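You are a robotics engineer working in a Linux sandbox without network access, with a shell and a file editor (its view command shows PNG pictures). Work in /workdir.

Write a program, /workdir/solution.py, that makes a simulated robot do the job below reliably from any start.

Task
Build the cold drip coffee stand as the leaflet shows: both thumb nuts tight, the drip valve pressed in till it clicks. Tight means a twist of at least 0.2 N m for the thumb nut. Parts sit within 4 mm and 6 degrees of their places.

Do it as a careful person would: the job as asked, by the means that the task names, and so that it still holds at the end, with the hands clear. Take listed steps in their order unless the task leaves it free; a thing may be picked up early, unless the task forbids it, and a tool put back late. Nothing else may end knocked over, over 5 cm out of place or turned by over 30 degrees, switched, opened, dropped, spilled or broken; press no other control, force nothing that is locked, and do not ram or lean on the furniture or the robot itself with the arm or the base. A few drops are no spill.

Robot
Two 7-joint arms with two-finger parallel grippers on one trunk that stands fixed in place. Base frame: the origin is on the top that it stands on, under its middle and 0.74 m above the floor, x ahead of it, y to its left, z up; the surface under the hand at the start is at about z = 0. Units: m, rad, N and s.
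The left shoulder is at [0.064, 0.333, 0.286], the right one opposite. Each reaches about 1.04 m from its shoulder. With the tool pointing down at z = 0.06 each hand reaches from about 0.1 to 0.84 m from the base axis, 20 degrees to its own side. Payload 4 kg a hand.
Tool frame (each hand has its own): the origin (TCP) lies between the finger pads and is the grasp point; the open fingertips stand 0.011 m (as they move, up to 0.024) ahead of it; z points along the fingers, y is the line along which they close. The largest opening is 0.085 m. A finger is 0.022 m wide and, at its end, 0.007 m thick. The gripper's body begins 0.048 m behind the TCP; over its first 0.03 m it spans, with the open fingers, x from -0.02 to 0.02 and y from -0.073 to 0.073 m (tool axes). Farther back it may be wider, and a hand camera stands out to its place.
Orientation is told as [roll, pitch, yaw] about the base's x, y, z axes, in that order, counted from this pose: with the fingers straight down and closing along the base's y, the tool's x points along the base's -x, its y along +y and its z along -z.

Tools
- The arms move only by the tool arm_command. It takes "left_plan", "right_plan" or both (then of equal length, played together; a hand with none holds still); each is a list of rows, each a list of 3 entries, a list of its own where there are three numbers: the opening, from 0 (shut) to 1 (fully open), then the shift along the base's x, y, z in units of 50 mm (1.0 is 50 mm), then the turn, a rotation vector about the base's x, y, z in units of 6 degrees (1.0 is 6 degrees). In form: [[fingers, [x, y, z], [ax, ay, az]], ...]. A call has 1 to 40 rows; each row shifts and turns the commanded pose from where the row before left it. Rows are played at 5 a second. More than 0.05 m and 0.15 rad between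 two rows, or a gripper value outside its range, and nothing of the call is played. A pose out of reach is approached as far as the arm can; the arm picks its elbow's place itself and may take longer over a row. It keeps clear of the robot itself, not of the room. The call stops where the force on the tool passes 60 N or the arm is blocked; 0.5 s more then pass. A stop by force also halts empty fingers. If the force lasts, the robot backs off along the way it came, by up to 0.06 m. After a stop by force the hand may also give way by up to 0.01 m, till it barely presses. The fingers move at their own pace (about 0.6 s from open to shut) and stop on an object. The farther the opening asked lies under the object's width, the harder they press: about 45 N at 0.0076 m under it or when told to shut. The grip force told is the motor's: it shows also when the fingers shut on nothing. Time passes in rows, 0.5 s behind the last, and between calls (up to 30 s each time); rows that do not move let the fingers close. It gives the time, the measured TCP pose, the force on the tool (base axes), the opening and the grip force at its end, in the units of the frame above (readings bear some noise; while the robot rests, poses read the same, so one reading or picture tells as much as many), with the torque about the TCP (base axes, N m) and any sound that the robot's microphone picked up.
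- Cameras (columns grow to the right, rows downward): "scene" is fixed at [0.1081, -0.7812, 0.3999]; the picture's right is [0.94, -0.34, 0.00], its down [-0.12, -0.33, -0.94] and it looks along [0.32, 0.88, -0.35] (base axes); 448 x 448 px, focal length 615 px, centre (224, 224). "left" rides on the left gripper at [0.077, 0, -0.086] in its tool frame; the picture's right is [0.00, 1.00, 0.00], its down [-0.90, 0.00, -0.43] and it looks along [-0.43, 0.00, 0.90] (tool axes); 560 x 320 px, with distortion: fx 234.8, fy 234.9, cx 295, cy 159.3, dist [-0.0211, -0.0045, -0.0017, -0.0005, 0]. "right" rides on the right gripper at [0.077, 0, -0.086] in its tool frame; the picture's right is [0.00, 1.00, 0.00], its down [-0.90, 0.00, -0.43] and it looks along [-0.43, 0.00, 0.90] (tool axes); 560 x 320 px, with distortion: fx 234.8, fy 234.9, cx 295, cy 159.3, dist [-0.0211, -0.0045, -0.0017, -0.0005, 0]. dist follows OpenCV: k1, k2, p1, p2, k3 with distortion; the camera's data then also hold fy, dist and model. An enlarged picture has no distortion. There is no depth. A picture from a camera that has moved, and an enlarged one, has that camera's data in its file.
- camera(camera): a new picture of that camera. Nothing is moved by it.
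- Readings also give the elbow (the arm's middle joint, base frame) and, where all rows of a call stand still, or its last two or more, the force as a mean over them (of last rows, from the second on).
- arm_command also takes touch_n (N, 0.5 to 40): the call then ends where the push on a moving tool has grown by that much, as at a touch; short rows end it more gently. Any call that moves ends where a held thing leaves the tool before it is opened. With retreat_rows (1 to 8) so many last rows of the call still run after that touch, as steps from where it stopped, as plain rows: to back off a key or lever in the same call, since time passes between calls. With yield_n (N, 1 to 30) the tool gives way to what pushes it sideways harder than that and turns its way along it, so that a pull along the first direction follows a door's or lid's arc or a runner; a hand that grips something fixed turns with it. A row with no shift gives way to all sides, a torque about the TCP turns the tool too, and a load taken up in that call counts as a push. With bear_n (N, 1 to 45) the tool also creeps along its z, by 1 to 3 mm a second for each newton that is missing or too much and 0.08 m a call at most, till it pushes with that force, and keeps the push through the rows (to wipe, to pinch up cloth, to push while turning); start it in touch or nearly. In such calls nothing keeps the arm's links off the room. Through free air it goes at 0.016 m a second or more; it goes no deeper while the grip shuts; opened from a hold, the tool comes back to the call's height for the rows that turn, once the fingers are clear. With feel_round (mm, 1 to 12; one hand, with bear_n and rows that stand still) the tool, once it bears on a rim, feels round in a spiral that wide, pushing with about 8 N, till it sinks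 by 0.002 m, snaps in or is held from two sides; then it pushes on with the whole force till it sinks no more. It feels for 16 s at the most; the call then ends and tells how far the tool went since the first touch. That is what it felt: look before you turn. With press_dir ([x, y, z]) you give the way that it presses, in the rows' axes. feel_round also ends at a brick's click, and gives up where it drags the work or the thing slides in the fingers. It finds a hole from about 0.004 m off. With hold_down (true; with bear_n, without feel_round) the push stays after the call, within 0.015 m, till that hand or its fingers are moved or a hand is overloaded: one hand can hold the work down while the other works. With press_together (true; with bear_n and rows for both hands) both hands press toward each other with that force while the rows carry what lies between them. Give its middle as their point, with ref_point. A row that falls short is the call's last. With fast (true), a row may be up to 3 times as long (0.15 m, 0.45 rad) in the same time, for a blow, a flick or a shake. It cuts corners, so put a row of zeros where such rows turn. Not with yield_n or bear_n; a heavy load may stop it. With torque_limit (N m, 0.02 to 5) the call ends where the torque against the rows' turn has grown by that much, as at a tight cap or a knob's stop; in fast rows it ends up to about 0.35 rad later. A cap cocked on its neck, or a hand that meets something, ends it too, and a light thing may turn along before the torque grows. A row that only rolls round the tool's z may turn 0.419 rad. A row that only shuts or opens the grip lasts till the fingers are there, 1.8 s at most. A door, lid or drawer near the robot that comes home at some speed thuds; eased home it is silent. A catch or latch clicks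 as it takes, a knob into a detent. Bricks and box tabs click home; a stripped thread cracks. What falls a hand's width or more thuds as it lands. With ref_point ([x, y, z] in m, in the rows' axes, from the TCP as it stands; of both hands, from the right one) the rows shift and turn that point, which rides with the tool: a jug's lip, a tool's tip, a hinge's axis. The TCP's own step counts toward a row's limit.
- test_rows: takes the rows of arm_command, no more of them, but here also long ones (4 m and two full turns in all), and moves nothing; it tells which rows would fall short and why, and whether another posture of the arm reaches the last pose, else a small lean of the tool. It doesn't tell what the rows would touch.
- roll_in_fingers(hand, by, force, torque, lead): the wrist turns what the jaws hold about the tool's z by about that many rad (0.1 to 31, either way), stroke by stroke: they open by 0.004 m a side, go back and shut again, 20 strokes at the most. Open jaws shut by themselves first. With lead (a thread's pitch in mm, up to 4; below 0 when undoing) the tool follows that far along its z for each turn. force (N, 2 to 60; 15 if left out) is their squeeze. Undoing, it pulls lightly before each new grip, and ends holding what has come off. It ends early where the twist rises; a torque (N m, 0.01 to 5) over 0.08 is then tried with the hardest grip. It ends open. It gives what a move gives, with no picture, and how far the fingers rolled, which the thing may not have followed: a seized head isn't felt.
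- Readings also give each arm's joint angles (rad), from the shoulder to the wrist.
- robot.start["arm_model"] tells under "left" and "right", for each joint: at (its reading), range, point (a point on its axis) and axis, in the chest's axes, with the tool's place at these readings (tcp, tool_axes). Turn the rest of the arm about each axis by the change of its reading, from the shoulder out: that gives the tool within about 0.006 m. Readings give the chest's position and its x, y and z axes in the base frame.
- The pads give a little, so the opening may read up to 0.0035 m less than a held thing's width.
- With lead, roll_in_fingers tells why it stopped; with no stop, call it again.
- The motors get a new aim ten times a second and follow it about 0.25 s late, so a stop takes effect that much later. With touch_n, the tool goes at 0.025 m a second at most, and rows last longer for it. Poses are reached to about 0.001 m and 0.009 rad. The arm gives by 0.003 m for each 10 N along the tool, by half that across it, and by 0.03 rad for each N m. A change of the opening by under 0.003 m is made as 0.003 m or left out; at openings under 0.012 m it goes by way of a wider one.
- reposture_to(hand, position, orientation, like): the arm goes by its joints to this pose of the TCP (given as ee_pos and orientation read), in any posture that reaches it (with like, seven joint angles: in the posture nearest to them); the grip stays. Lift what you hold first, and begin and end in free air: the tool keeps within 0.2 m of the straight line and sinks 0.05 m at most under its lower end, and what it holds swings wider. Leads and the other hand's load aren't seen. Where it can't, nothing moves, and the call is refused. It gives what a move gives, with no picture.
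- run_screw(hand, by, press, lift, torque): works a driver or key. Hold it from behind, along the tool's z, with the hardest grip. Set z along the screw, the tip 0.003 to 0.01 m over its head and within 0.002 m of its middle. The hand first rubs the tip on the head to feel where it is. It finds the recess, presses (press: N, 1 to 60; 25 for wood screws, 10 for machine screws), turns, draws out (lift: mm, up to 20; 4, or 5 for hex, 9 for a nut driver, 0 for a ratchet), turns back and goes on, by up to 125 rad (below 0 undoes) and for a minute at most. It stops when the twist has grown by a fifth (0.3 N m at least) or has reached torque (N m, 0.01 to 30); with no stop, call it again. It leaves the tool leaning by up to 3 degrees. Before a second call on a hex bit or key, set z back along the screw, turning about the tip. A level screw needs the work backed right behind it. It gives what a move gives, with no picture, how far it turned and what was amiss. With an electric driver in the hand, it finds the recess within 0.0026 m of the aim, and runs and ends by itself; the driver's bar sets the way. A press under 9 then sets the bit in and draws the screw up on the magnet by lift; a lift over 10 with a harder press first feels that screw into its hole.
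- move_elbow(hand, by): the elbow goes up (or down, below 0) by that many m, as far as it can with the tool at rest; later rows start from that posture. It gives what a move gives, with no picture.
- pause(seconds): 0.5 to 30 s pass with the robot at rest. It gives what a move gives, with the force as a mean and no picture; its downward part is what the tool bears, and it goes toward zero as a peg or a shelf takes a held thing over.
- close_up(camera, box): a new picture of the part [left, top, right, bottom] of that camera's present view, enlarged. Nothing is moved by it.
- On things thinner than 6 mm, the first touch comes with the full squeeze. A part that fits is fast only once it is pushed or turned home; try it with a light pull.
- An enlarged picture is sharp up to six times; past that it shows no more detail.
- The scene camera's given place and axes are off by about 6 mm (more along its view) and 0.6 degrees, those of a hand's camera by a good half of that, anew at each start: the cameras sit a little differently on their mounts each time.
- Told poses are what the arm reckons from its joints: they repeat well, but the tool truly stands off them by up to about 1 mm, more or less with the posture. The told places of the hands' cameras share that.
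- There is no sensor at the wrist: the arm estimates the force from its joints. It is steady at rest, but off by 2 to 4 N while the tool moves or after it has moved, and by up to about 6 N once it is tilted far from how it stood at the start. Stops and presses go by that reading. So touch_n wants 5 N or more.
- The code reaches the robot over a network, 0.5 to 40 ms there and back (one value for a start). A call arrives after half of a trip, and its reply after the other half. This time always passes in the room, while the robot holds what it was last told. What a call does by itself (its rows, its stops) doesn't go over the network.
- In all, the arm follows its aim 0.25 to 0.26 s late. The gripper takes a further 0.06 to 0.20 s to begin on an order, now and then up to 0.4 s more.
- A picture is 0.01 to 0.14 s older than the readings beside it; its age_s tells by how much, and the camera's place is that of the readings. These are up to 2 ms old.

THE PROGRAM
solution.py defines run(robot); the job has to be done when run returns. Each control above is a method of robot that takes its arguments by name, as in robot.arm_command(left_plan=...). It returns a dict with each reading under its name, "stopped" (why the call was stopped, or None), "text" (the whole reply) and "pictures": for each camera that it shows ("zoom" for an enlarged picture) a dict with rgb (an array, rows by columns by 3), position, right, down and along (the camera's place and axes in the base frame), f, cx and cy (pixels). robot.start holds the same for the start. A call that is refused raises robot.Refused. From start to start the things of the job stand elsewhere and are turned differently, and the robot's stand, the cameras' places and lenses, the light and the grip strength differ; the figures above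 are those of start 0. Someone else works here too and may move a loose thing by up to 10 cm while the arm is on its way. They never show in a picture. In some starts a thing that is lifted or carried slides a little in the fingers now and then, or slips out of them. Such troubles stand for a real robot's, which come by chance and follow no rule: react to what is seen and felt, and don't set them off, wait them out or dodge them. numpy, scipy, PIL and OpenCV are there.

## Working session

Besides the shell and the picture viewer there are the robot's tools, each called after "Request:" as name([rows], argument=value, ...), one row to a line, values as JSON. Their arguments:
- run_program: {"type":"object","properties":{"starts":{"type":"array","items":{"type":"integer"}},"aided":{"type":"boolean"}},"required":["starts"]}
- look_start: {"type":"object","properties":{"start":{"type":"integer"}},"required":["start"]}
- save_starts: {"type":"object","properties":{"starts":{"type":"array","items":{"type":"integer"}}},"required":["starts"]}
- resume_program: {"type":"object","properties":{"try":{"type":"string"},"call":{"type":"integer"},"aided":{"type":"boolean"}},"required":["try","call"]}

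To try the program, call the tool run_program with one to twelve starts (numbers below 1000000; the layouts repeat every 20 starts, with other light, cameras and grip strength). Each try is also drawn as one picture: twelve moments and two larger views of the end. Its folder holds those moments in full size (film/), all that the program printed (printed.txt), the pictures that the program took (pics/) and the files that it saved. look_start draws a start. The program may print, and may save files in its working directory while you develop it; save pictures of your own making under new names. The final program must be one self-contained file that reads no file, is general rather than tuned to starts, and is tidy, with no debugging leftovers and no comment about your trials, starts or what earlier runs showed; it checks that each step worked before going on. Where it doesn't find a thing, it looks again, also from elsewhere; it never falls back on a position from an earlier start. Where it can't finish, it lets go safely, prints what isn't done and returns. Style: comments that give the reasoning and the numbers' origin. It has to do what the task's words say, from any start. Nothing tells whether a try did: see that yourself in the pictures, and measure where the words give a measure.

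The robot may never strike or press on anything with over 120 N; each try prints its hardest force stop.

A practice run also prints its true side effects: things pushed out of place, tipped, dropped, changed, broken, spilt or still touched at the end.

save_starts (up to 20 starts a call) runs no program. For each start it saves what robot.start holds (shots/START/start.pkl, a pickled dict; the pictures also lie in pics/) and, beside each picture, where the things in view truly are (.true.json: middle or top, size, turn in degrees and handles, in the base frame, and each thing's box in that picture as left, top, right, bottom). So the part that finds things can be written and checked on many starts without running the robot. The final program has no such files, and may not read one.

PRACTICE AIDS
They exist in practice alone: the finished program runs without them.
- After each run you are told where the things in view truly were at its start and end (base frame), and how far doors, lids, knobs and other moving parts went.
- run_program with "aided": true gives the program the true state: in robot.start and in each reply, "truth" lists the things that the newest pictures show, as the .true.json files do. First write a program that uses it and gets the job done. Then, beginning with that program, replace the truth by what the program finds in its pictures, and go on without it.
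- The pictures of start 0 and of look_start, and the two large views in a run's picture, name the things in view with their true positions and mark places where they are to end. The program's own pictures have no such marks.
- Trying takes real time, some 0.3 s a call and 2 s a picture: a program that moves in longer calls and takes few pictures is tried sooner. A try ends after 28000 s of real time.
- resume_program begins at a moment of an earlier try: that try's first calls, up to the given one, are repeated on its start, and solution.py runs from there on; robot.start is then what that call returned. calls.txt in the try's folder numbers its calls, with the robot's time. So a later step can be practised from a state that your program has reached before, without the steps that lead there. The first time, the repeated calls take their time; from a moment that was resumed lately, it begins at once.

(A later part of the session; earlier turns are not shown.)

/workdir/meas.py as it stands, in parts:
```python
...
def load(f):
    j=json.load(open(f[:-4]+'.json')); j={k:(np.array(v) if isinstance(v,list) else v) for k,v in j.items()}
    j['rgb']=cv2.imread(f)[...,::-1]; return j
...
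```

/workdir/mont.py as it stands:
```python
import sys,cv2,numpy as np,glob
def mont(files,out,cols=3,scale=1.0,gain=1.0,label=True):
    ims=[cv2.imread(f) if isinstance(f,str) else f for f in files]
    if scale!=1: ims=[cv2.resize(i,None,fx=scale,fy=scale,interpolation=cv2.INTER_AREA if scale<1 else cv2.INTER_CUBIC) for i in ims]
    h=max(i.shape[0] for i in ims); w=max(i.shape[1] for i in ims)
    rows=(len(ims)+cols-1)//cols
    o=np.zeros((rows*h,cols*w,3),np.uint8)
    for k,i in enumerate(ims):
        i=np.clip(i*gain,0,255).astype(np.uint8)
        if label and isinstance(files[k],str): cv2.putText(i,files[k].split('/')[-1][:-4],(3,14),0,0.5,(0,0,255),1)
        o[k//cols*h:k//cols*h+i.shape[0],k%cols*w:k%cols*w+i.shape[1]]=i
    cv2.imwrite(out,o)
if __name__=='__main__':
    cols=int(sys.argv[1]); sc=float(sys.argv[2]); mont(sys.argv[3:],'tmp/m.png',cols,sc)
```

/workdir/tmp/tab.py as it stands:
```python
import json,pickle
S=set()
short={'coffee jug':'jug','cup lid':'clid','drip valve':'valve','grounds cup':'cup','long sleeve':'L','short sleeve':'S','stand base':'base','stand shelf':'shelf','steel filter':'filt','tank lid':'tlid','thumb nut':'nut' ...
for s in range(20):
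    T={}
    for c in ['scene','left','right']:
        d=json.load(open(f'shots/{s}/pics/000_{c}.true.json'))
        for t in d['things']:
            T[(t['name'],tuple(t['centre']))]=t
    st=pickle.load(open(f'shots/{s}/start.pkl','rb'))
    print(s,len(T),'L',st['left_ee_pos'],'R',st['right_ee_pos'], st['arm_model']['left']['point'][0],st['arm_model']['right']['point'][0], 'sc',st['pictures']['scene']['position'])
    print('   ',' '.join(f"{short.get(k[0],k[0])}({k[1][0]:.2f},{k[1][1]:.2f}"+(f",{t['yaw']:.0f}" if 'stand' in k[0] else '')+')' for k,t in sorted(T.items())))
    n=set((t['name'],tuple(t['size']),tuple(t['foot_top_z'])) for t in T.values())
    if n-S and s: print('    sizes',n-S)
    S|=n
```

View /workdir/runs/004_start0/leaflet.png

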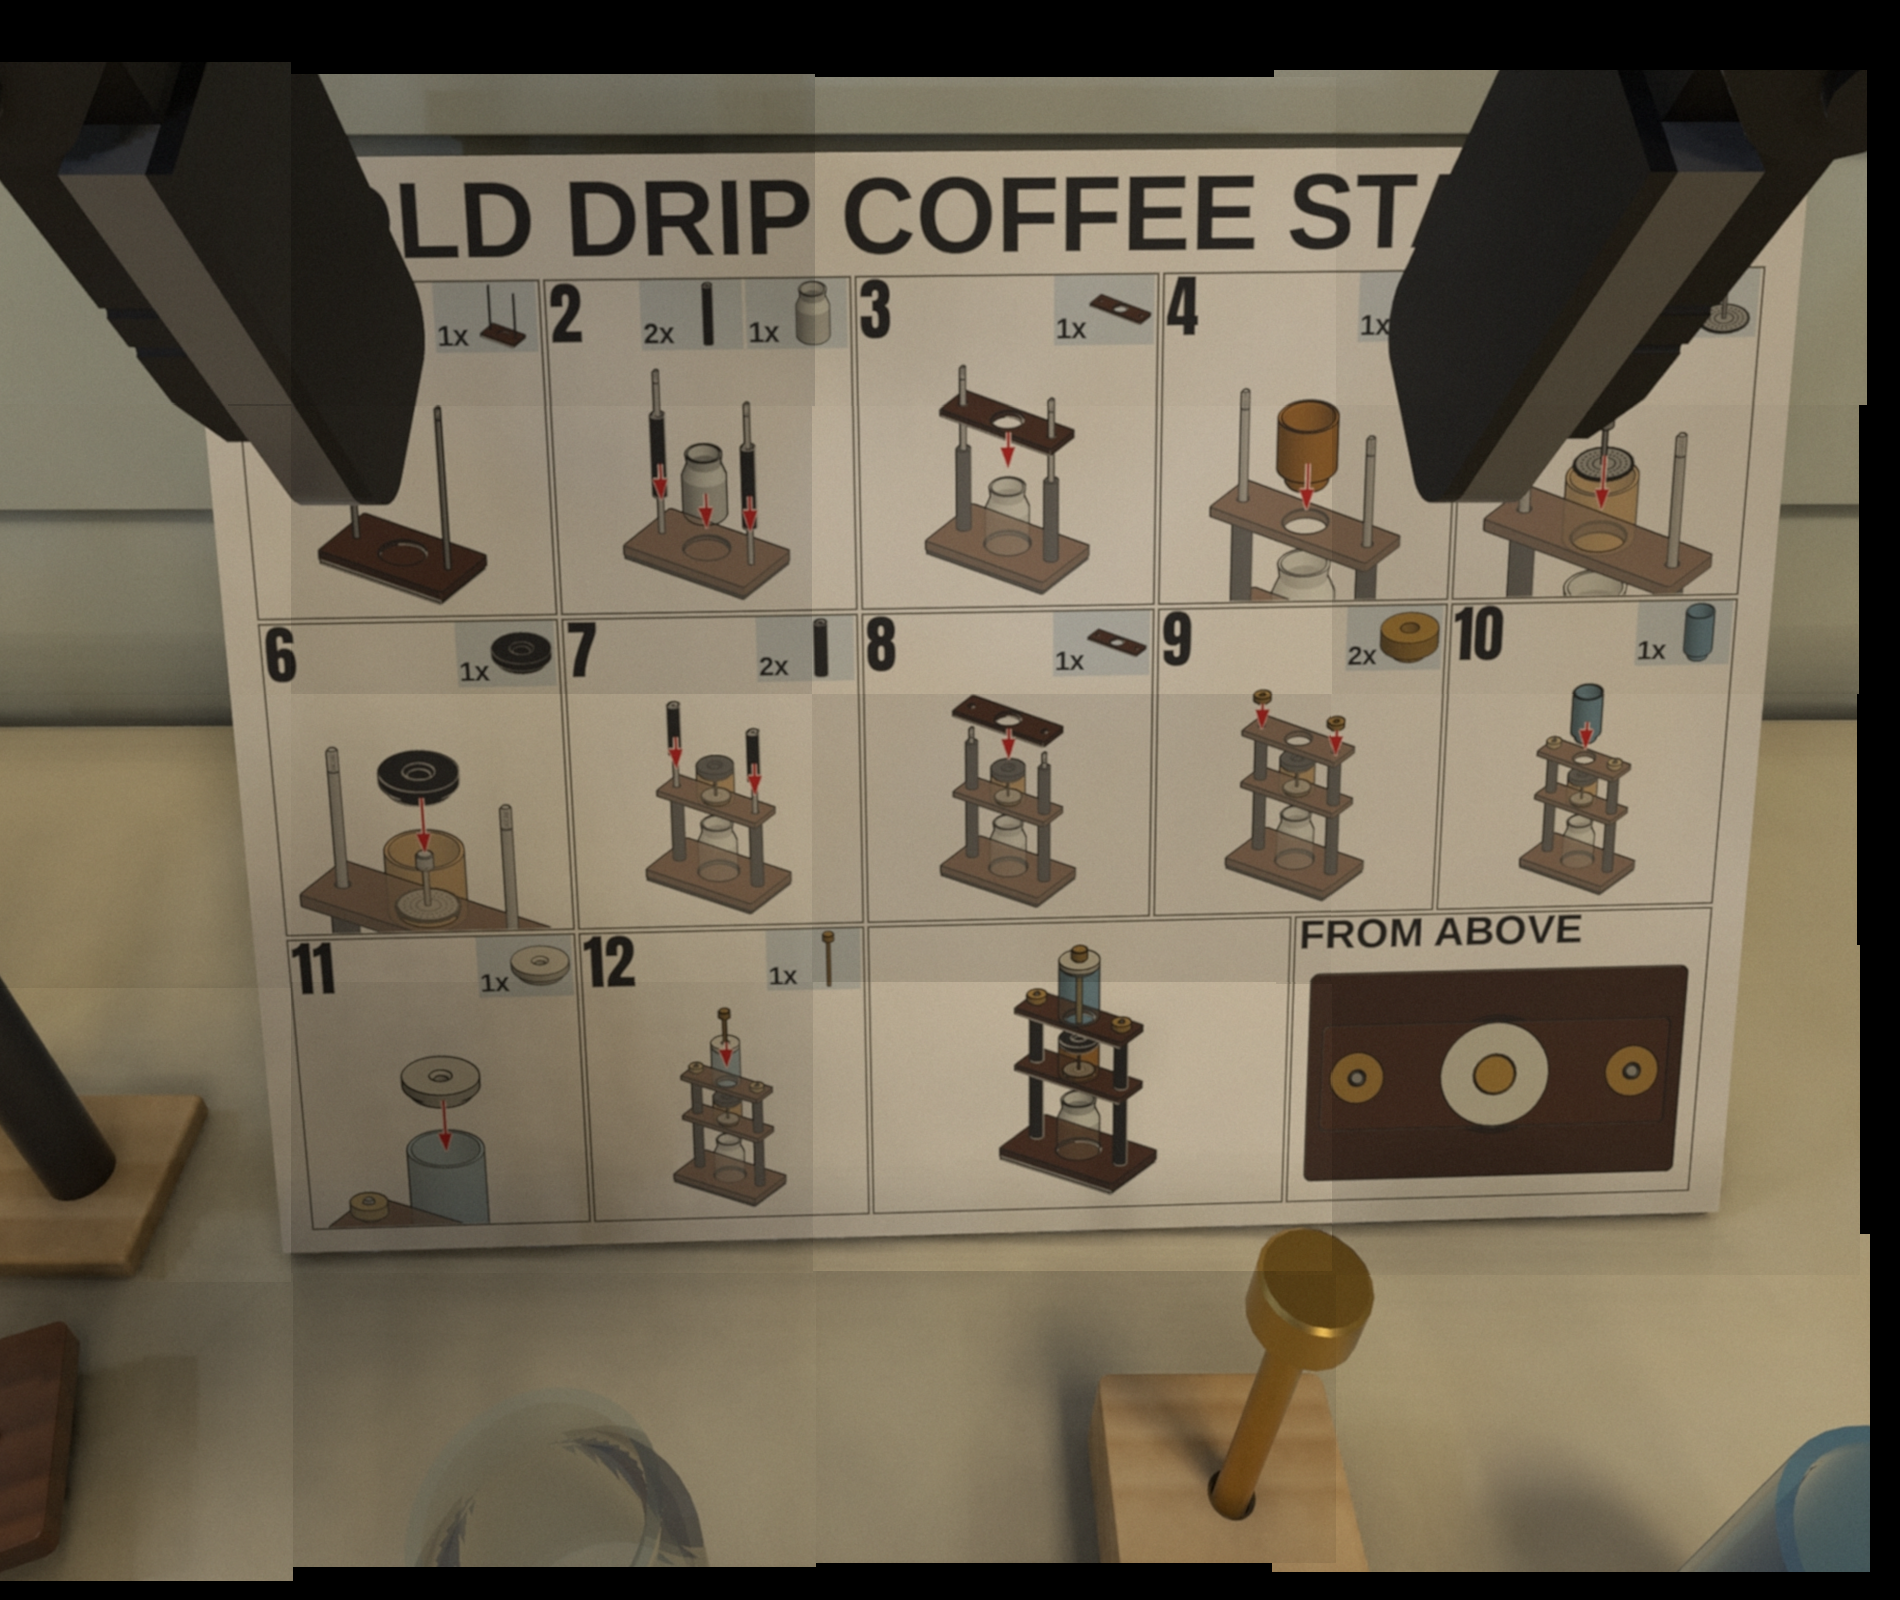

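View /workdir/start0/pics/000_scene.png

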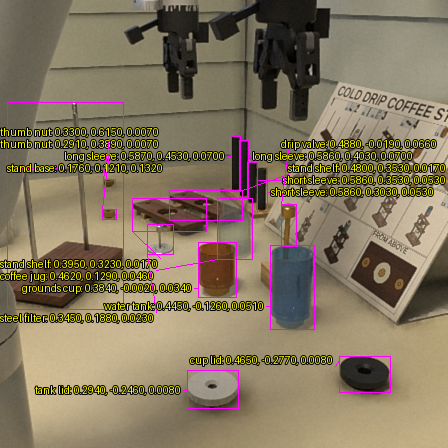

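```bash
cd /workdir && python3 tmp/tab.py; python3 -c "
import pickle,json
d=pickle.load(open('runs/010_start24/data.pkl','rb'))
for t in d['truth']: print(t)
for x in d['data']: print(x['tag'],x['hand'],x['pic']['rgb'].shape,x['pic']['f'],x['pic']['cx'],x['pic']['cy'],list(x['pic'].keys()))
"
```

```text
0 16 L [0.4298, 0.3326, 0.2532] R [0.4557, -0.0607, 0.2799] [0.06, 0.33, -0.1283] [0.06, -0.33, -0.1283] sc [ 0.1081 -0.7812  0.3999]
    jug(0.46,0.13) clid(0.47,-0.28) valve(0.49,-0.02) cup(0.38,-0.00) L(0.59,0.40) L(0.59,0.45) S(0.59,0.30) S(0.59,0.35) base(0.18,0.12,-128) shelf(0.40,0.32,-70) shelf(0.48,0.35,-70) filt(0.34,0.19) tlid(0.29,-0.25) nut(0.29,0.39) nut(0.33,0.61) tank(0.45,-0.13)
1 16 L [0.4354, 0.1481, 0.3547] R [0.4302, -0.1616, 0.3148] [0.06, 0.33, -0.1283] [0.06, -0.33, -0.1283] sc [ 0.1418 -0.8545  0.7078]
    jug(0.31,-0.28) clid(0.52,-0.40) valve(0.51,-0.11) cup(0.39,-0.08) L(0.49,0.24) L(0.49,0.19) S(0.49,0.14) S(0.49,0.09) base(0.29,0.04,-2) shelf(0.31,0.26,-84) shelf(0.40,0.27,-84) filt(0.51,-0.02) tlid(0.43,-0.38) nut(0.17,0.18) nut(0.62,0.30) tank(0.16,-0.19)
2 15 L [0.4598, 0.0052, 0.3594] R [0.4553, -0.4566, 0.3152] [0.06, 0.33, -0.1283] [0.06, -0.33, -0.1283] sc [-0.0567 -1.0948  1.0313]
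    clid(0.35,-0.40) valve(0.36,-0.29) cup(0.24,-0.35) leaflet(0.62,-0.06) L(0.46,0.36) L(0.46,0.31) S(0.47,0.26) S(0.47,0.21) base(0.32,-0.06,-173) shelf(0.16,0.21,-99) filt(0.41,0.06) tlid(0.18,-0.47) nut(0.56,0.34) valve holder(0.36,-0.29) tank(0.38,-0.19)
    sizes {('leaflet', (0.42, 0.193, 0.265), (0.0, 0.265)), ('valve holder', (0.056, 0.056, 0.032), (0.0, 0.032))}
3 16 L [0.3952, 0.2349, 0.3055] R [0.3651, -0.0913, 0.3381] [0.06, 0.33, -0.1283] [0.06, -0.33, -0.1283] sc [-0.1997 -0.3829  0.8103]
    jug(0.32,0.11) clid(0.35,-0.29) valve(0.43,-0.12) cup(0.28,0.20) leaflet(0.64,0.17) L(0.44,0.44) L(0.45,0.40) S(0.46,0.35) S(0.47,0.30) base(0.20,-0.01,-174) shelf(0.24,0.39,-67) shelf(0.32,0.43,-67) filt(0.12,0.16) tlid(0.43,0.01) nut(0.46,0.21) tank(0.58,-0.15)
4 16 L [0.4059, 0.216, 0.3202] R [0.4336, -0.1533, 0.3198] [0.06, 0.33, -0.1283] [0.06, -0.33, -0.1283] sc [ 0.0938 -0.9426  0.4826]
    jug(0.45,-0.21) clid(0.25,-0.28) valve(0.53,-0.17) cup(0.59,-0.42) L(0.50,0.29) L(0.51,0.24) S(0.52,0.20) S(0.52,0.15) base(0.30,0.05,128) shelf(0.20,0.27,-88) shelf(0.29,0.28,-88) filt(0.50,0.02) tlid(0.44,-0.35) nut(0.57,0.50) nut(0.62,0.29) tank(0.51,-0.09)
5 16 L [0.4204, 0.1854, 0.3331] R [0.4867, -0.2424, 0.2581] [0.06, 0.33, -0.1283] [0.06, -0.33, -0.1283] sc [-0.2508 -0.8393  1.0927]
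    jug(0.13,-0.01) clid(0.05,-0.21) valve(0.38,-0.15) cup(0.21,-0.34) L(0.40,0.32) L(0.40,0.27) S(0.40,0.21) S(0.40,0.17) base(0.32,0.02,-27) shelf(0.16,0.31,-98) shelf(0.25,0.30,-98) filt(0.32,-0.28) tlid(0.47,-0.35) nut(0.50,0.34) nut(0.53,0.40) tank(0.19,-0.15)
6 16 L [0.4188, 0.19, 0.3005] R [0.4381, -0.1382, 0.3237] [0.06, 0.33, -0.1283] [0.06, -0.33, -0.1283] sc [-0.1425  1.2074  0.8624]
    jug(0.42,0.06) clid(0.19,-0.30) valve(0.43,-0.11) cup(0.24,-0.14) L(0.48,0.37) L(0.49,0.42) S(0.46,0.28) S(0.47,0.33) base(0.19,0.08,-73) shelf(0.25,0.36,-94) shelf(0.34,0.36,-94) filt(0.47,0.20) tlid(0.50,-0.30) nut(0.15,0.23) nut(0.49,0.54) tank(0.34,-0.21)
7 16 L [0.5177, 0.4601, 0.3236] R [0.375, -0.0281, 0.3443] [0.06, 0.33, -0.1283] [0.06, -0.33, -0.1283] sc [ 0.1678 -0.7988  0.4658]
    jug(0.47,0.10) clid(0.20,-0.08) valve(0.44,-0.07) cup(0.47,-0.26) L(0.53,0.42) L(0.55,0.38) S(0.58,0.34) S(0.61,0.29) base(0.30,0.19,-177) shelf(0.35,0.39,-89) shelf(0.44,0.39,-89) filt(0.29,0.04) tlid(0.21,-0.26) nut(0.17,0.40) nut(0.51,0.51) tank(0.47,-0.16)
8 16 L [0.4313, 0.1599, 0.2674] R [0.4658, -0.2802, 0.3009] [0.06, 0.33, -0.1283] [0.06, -0.33, -0.1283] sc [-0.0105 -0.4385  0.9465]
    jug(0.33,-0.09) clid(0.15,-0.19) valve(0.51,-0.12) cup(0.33,-0.22) L(0.51,0.33) L(0.52,0.38) S(0.50,0.23) S(0.50,0.28) base(0.39,0.04,175) shelf(0.24,0.29,-125) shelf(0.32,0.23,-125) filt(0.42,-0.15) tlid(0.37,-0.41) nut(0.30,0.46) nut(0.41,0.36) tank(0.52,-0.24)
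9 16 L [0.4227, 0.1815, 0.3269] R [0.4415, -0.1267, 0.281] [0.06, 0.33, -0.1283] [0.06, -0.33, -0.1283] sc [ 0.1218 -0.7451  0.6503]
    jug(0.48,-0.16) clid(0.41,-0.33) valve(0.39,-0.11) cup(0.28,-0.10) L(0.54,0.38) L(0.54,0.33) S(0.54,0.28) S(0.55,0.23) base(0.42,0.06,-144) shelf(0.35,0.29,-72) shelf(0.44,0.32,-72) filt(0.26,0.10) tlid(0.18,-0.19) nut(0.19,0.15) nut(0.42,0.44) tank(0.39,-0.23)
10 16 L [0.4497, 0.3044, 0.3288] R [0.4573, -0.0479, 0.2523] [0.06, 0.33, -0.1283] [0.06, -0.33, -0.1283] sc [-0.0904  0.0064  0.8046]
    jug(0.24,-0.17) clid(0.56,-0.27) valve(0.48,-0.12) cup(0.45,-0.32) L(0.49,0.42) L(0.49,0.37) S(0.50,0.32) S(0.51,0.27) base(0.26,0.07,-111) shelf(0.21,0.32,-79) shelf(0.29,0.34,-79) filt(0.50,0.07) tlid(0.34,-0.13) nut(0.45,0.51) nut(0.57,0.30) tank(0.42,0.09)
11 16 L [0.4069, 0.4261, 0.3087] R [0.3753, -0.0239, 0.3169] [0.06, 0.33, -0.1283] [0.06, -0.33, -0.1283] sc [-0.1239  0.8843  1.1303]
    jug(0.41,0.10) clid(0.18,-0.04) valve(0.46,-0.10) cup(0.25,-0.32) L(0.43,0.40) L(0.43,0.45) S(0.43,0.30) S(0.43,0.35) base(0.20,0.15,-135) shelf(0.26,0.39,-87) shelf(0.34,0.40,-87) filt(0.45,0.20) tlid(0.39,-0.01) nut(0.14,0.43) nut(0.23,0.53) tank(0.37,-0.15)
12 16 L [0.4538, 0.4329, 0.3545] R [0.3763, 0.0119, 0.2831] [0.06, 0.33, -0.1283] [0.06, -0.33, -0.1283] sc [-0.2968 -0.3651  0.8511]
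    jug(0.43,0.06) clid(0.34,-0.10) valve(0.43,-0.03) cup(0.18,-0.20) L(0.44,0.36) L(0.44,0.31) S(0.44,0.26) S(0.45,0.21) base(0.29,0.09,91) shelf(0.24,0.41,-87) shelf(0.33,0.41,-87) filt(0.28,-0.21) tlid(0.26,-0.30) nut(0.21,0.25) valve holder(0.43,-0.03) tank(0.11,0.08)
13 16 L [0.5511, 0.3783, 0.2885] R [0.3697, -0.0689, 0.3482] [0.06, 0.33, -0.1283] [0.06, -0.33, -0.1283] sc [ 0.1316 -0.6751  0.7504]
    jug(0.41,0.24) clid(0.25,-0.18) valve(0.50,0.05) cup(0.15,-0.14) L(0.49,0.36) L(0.49,0.31) S(0.49,0.26) S(0.49,0.21) base(0.33,0.08,82) shelf(0.23,0.34,-87) shelf(0.32,0.34,-87) filt(0.44,-0.03) tlid(0.45,-0.33) nut(0.26,0.48) nut(0.57,0.32) tank(0.16,0.11)
14 16 L [0.4371, 0.1432, 0.3577] R [0.4833, -0.2491, 0.2715] [0.06, 0.33, -0.1283] [0.06, -0.33, -0.1283] sc [-0.4645 -0.69    1.093 ]
    jug(0.36,0.06) clid(0.43,-0.37) valve(0.33,-0.16) cup(0.18,-0.13) L(0.48,0.38) L(0.48,0.43) S(0.47,0.28) S(0.47,0.33) base(0.14,0.04,97) shelf(0.23,0.27,-116) shelf(0.31,0.23,-116) filt(0.45,0.04) tlid(0.18,-0.37) nut(0.29,0.45) nut(0.45,0.50) tank(0.47,-0.26)
15 16 L [0.3626, 0.1004, 0.359] R [0.4616, -0.2872, 0.3285] [0.06, 0.33, -0.1283] [0.06, -0.33, -0.1283] sc [0.0583 0.7397 0.9026]
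    jug(0.47,0.03) clid(0.50,-0.44) valve(0.49,-0.12) cup(0.34,-0.18) L(0.50,0.27) L(0.52,0.32) S(0.48,0.17) S(0.49,0.22) base(0.35,0.00,-78) shelf(0.20,0.26,-90) shelf(0.29,0.26,-90) filt(0.20,0.02) tlid(0.53,-0.26) nut(0.33,0.41) nut(0.41,0.54) tank(0.32,-0.34)
16 16 L [0.4443, 0.1186, 0.2513] R [0.3653, -0.2797, 0.3556] [0.06, 0.33, -0.1283] [0.06, -0.33, -0.1283] sc [ 0.1342 -0.9625  0.6518]
    jug(0.45,-0.41) clid(0.38,-0.53) valve(0.43,-0.24) cup(0.32,-0.41) L(0.48,0.27) L(0.48,0.22) S(0.49,0.17) S(0.50,0.12) base(0.33,-0.04,16) shelf(0.20,0.18,-69) shelf(0.28,0.22,-69) filt(0.21,-0.19) tlid(0.53,-0.27) nut(0.39,0.31) nut(0.56,0.25) tank(0.28,-0.28)
17 16 L [0.5063, 0.1973, 0.2658] R [0.4184, -0.1905, 0.3553] [0.06, 0.33, -0.1283] [0.06, -0.33, -0.1283] sc [-0.0748 -0.0611  1.4638]
    jug(0.45,0.03) clid(0.49,-0.27) valve(0.37,-0.15) cup(0.34,-0.24) L(0.49,0.22) L(0.49,0.27) S(0.48,0.12) S(0.48,0.17) base(0.17,0.01,101) shelf(0.24,0.31,-104) shelf(0.33,0.29,-104) filt(0.18,-0.15) tlid(0.23,-0.28) nut(0.20,0.46) nut(0.38,0.49) tank(0.34,-0.39)
18 16 L [0.4544, 0.2992, 0.3167] R [0.433, -0.1574, 0.281] [0.06, 0.33, -0.1283] [0.06, -0.33, -0.1283] sc [-0.1168  0.3808  0.924 ]
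    jug(0.21,0.14) clid(0.18,-0.36) valve(0.40,-0.17) cup(0.39,-0.48) L(0.48,0.36) L(0.48,0.31) S(0.48,0.26) S(0.48,0.21) base(0.36,0.04,-99) shelf(0.27,0.29,-74) shelf(0.36,0.32,-74) filt(0.29,-0.14) tlid(0.45,-0.26) nut(0.50,0.14) nut(0.55,0.30) tank(0.51,-0.01)
19 16 L [0.4652, 0.3475, 0.3197] R [0.3722, -0.0557, 0.3248] [0.06, 0.33, -0.1283] [0.06, -0.33, -0.1283] sc [0.0463 0.7084 0.9153]
    jug(0.34,-0.12) clid(0.45,-0.17) valve(0.50,-0.05) cup(0.12,-0.02) L(0.49,0.38) L(0.49,0.43) S(0.48,0.28) S(0.48,0.33) base(0.39,0.14,-166) shelf(0.21,0.39,-100) shelf(0.30,0.37,-100) filt(0.53,-0.27) tlid(0.41,-0.01) nut(0.20,0.57) nut(0.56,0.44) tank(0.26,-0.30)
{'name': 'stand base', 'centre': [0.303, 0.05, 0.132], 'size': [0.19, 0.11, 0.264], 'yaw': 128.0, 'tilt': 0, 'foot_top_z': [0.0, 0.264]}
{'name': 'long sleeve', 'centre': [0.501, 0.295, 0.07], 'size': [0.019, 0.019, 0.12], 'yaw': -82.0, 'tilt': 0, 'foot_top_z': [0.01, 0.13]}
{'name': 'short sleeve', 'centre': [0.516, 0.196, 0.053], 'size': [0.019, 0.019, 0.085], 'yaw': -82.0, 'tilt': 0, 'foot_top_z': [0.01, 0.095]}
{'name': 'stand shelf', 'centre': [0.2, 0.274, 0.017], 'size': [0.176, 0.056, 0.01], 'yaw': -88.0, 'tilt': 0, 'foot_top_z': [0.012, 0.022]}
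{'name': 'long sleeve', 'centre': [0.508, 0.245, 0.07], 'size': [0.019, 0.019, 0.12], 'yaw': -82.0, 'tilt': 0, 'foot_top_z': [0.01, 0.13]}
{'name': 'short sleeve', 'centre': [0.523, 0.146, 0.053], 'size': [0.019, 0.019, 0.085], 'yaw': -82.0, 'tilt': 0, 'foot_top_z': [0.01, 0.095]}
{'name': 'stand shelf', 'centre': [0.29, 0.277, 0.017], 'size': [0.176, 0.056, 0.01], 'yaw': -88.0, 'tilt': 0, 'foot_top_z': [0.012, 0.022]}
{'name': 'coffee jug', 'centre': [0.446, -0.214, 0.046], 'size': [0.058, 0.058, 0.092], 'yaw': -177.0, 'tilt': 0, 'foot_top_z': [0.0, 0.092]}
{'name': 'grounds cup', 'centre': [0.588, -0.418, 0.034], 'size': [0.055, 0.055, 0.068], 'yaw': -112.0, 'tilt': 0, 'foot_top_z': [0.0, 0.068]}
{'name': 'water tank', 'centre': [0.509, -0.089, 0.051], 'size': [0.055, 0.055, 0.101], 'yaw': 88.0, 'tilt': 0, 'foot_top_z': [0.0, 0.101]}
{'name': 'steel filter', 'centre': [0.503, 0.024, 0.023], 'size': [0.046, 0.046, 0.045], 'yaw': 47.0, 'tilt': 0, 'foot_top_z': [0.0, 0.045]}
{'name': 'cup lid', 'centre': [0.246, -0.284, 0.008], 'size': [0.055, 0.055, 0.015], 'yaw': -118.0, 'tilt': 0, 'foot_top_z': [0.0, 0.015]}
{'name': 'tank lid', 'centre': [0.441, -0.35, 0.008], 'size': [0.055, 0.055, 0.015], 'yaw': 135.0, 'tilt': 0, 'foot_top_z': [0.0, 0.015]}
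{'name': 'thumb nut', 'centre': [0.573, 0.498, 0.007], 'size': [0.027, 0.027, 0.014], 'yaw': 93.0, 'tilt': 0, 'foot_top_z': [0.0, 0.014]}
{'name': 'thumb nut', 'centre': [0.622, 0.291, 0.007], 'size': [0.027, 0.027, 0.014], 'yaw': -69.0, 'tilt': 0, 'foot_top_z': [0.0, 0.014]}
{'name': 'drip valve', 'centre': [0.529, -0.175, 0.066], 'size': [0.022, 0.022, 0.122], 'yaw': -94.0, 'tilt': 1, 'foot_top_z': [0.005, 0.127]}
wide left (320, 560, 3) 234.8 295.0 159.3 ['position', 'right', 'down', 'along', 'f', 'cx', 'cy', 'fy', 'dist', 'model', 'age_s', 'rgb']
zoom left (318, 560, 3) 400.2 279.5 276.9 ['position', 'right', 'down', 'along', 'f', 'cx', 'cy', 'age_s', 'rgb']
wide left (320, 560, 3) 234.8 295.0 159.3 ['position', 'right', 'down', 'along', 'f', 'cx', 'cy', 'fy', 'dist', 'model', 'age_s', 'rgb']
zoom left (318, 560, 3) 400.2 279.5 276.9 ['position', 'right', 'down', 'along', 'f', 'cx', 'cy', 'age_s', 'rgb']
cal left (318, 560, 3) 429.7 279.5 277.7 ['position', 'right', 'down', 'along', 'f', 'cx', 'cy', 'age_s', 'rgb']
cal left (318, 560, 3) 429.7 279.5 277.7 ['position', 'right', 'down', 'along', 'f', 'cx', 'cy', 'age_s', 'rgb']
cal left (318, 560, 3) 429.7 279.5 277.7 ['position', 'right', 'down', 'along', 'f', 'cx', 'cy', 'age_s', 'rgb']
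wide right (320, 560, 3) 234.8 295.0 159.3 ['position', 'right', 'down', 'along', 'f', 'cx', 'cy', 'fy', 'dist', 'model', 'age_s', 'rgb']
zoom right (318, 560, 3) 400.2 279.5 276.9 ['position', 'right', 'down', 'along', 'f', 'cx', 'cy', 'age_s', 'rgb']
wide right (320, 560, 3) 234.8 295.0 159.3 ['position', 'right', 'down', 'along', 'f', 'cx', 'cy', 'fy', 'dist', 'model', 'age_s', 'rgb']
zoom right (318, 560, 3) 400.2 279.5 276.9 ['position', 'right', 'down', 'along', 'f', 'cx', 'cy', 'age_s', 'rgb']
cal right (318, 560, 3) 429.7 279.5 277.7 ['position', 'right', 'down', 'along', 'f', 'cx', 'cy', 'age_s', 'rgb']
cal right (318, 560, 3) 429.7 279.5 277.7 ['position', 'right', 'down', 'along', 'f', 'cx', 'cy', 'age_s', 'rgb']
cal right (318, 560, 3) 429.7 279.5 277.7 ['position', 'right', 'down', 'along', 'f', 'cx', 'cy', 'age_s', 'rgb']
cal right (318, 560, 3) 429.7 279.5 277.7 ['position', 'right', 'down', 'along', 'f', 'cx', 'cy', 'age_s', 'rgb']
```

```bash
cd /workdir && cat > tmp/show.py <<'E'
import sys,pickle,glob,cv2,numpy as np
sys.path.insert(0,'.')
from mont import mont
s=sys.argv[1]; tags=sys.argv[2].split(',')
d=pickle.load(open(glob.glob(f'runs/*_start{s}/data.pkl')[-1],'rb'))
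ims=[np.ascontiguousarray(x['pic']['rgb'][...,::-1]) for x in d['data'] if x['tag'] in tags]
mont(ims,'tmp/m.png',int(sys.argv[3]) if len(sys.argv)>3 else 2,float(sys.argv[4]) if len(sys.argv)>4 else 1.0)
E
python3 tmp/show.py 24 wide,zoom,cal 3 1.0
```

```text
(no output)
```

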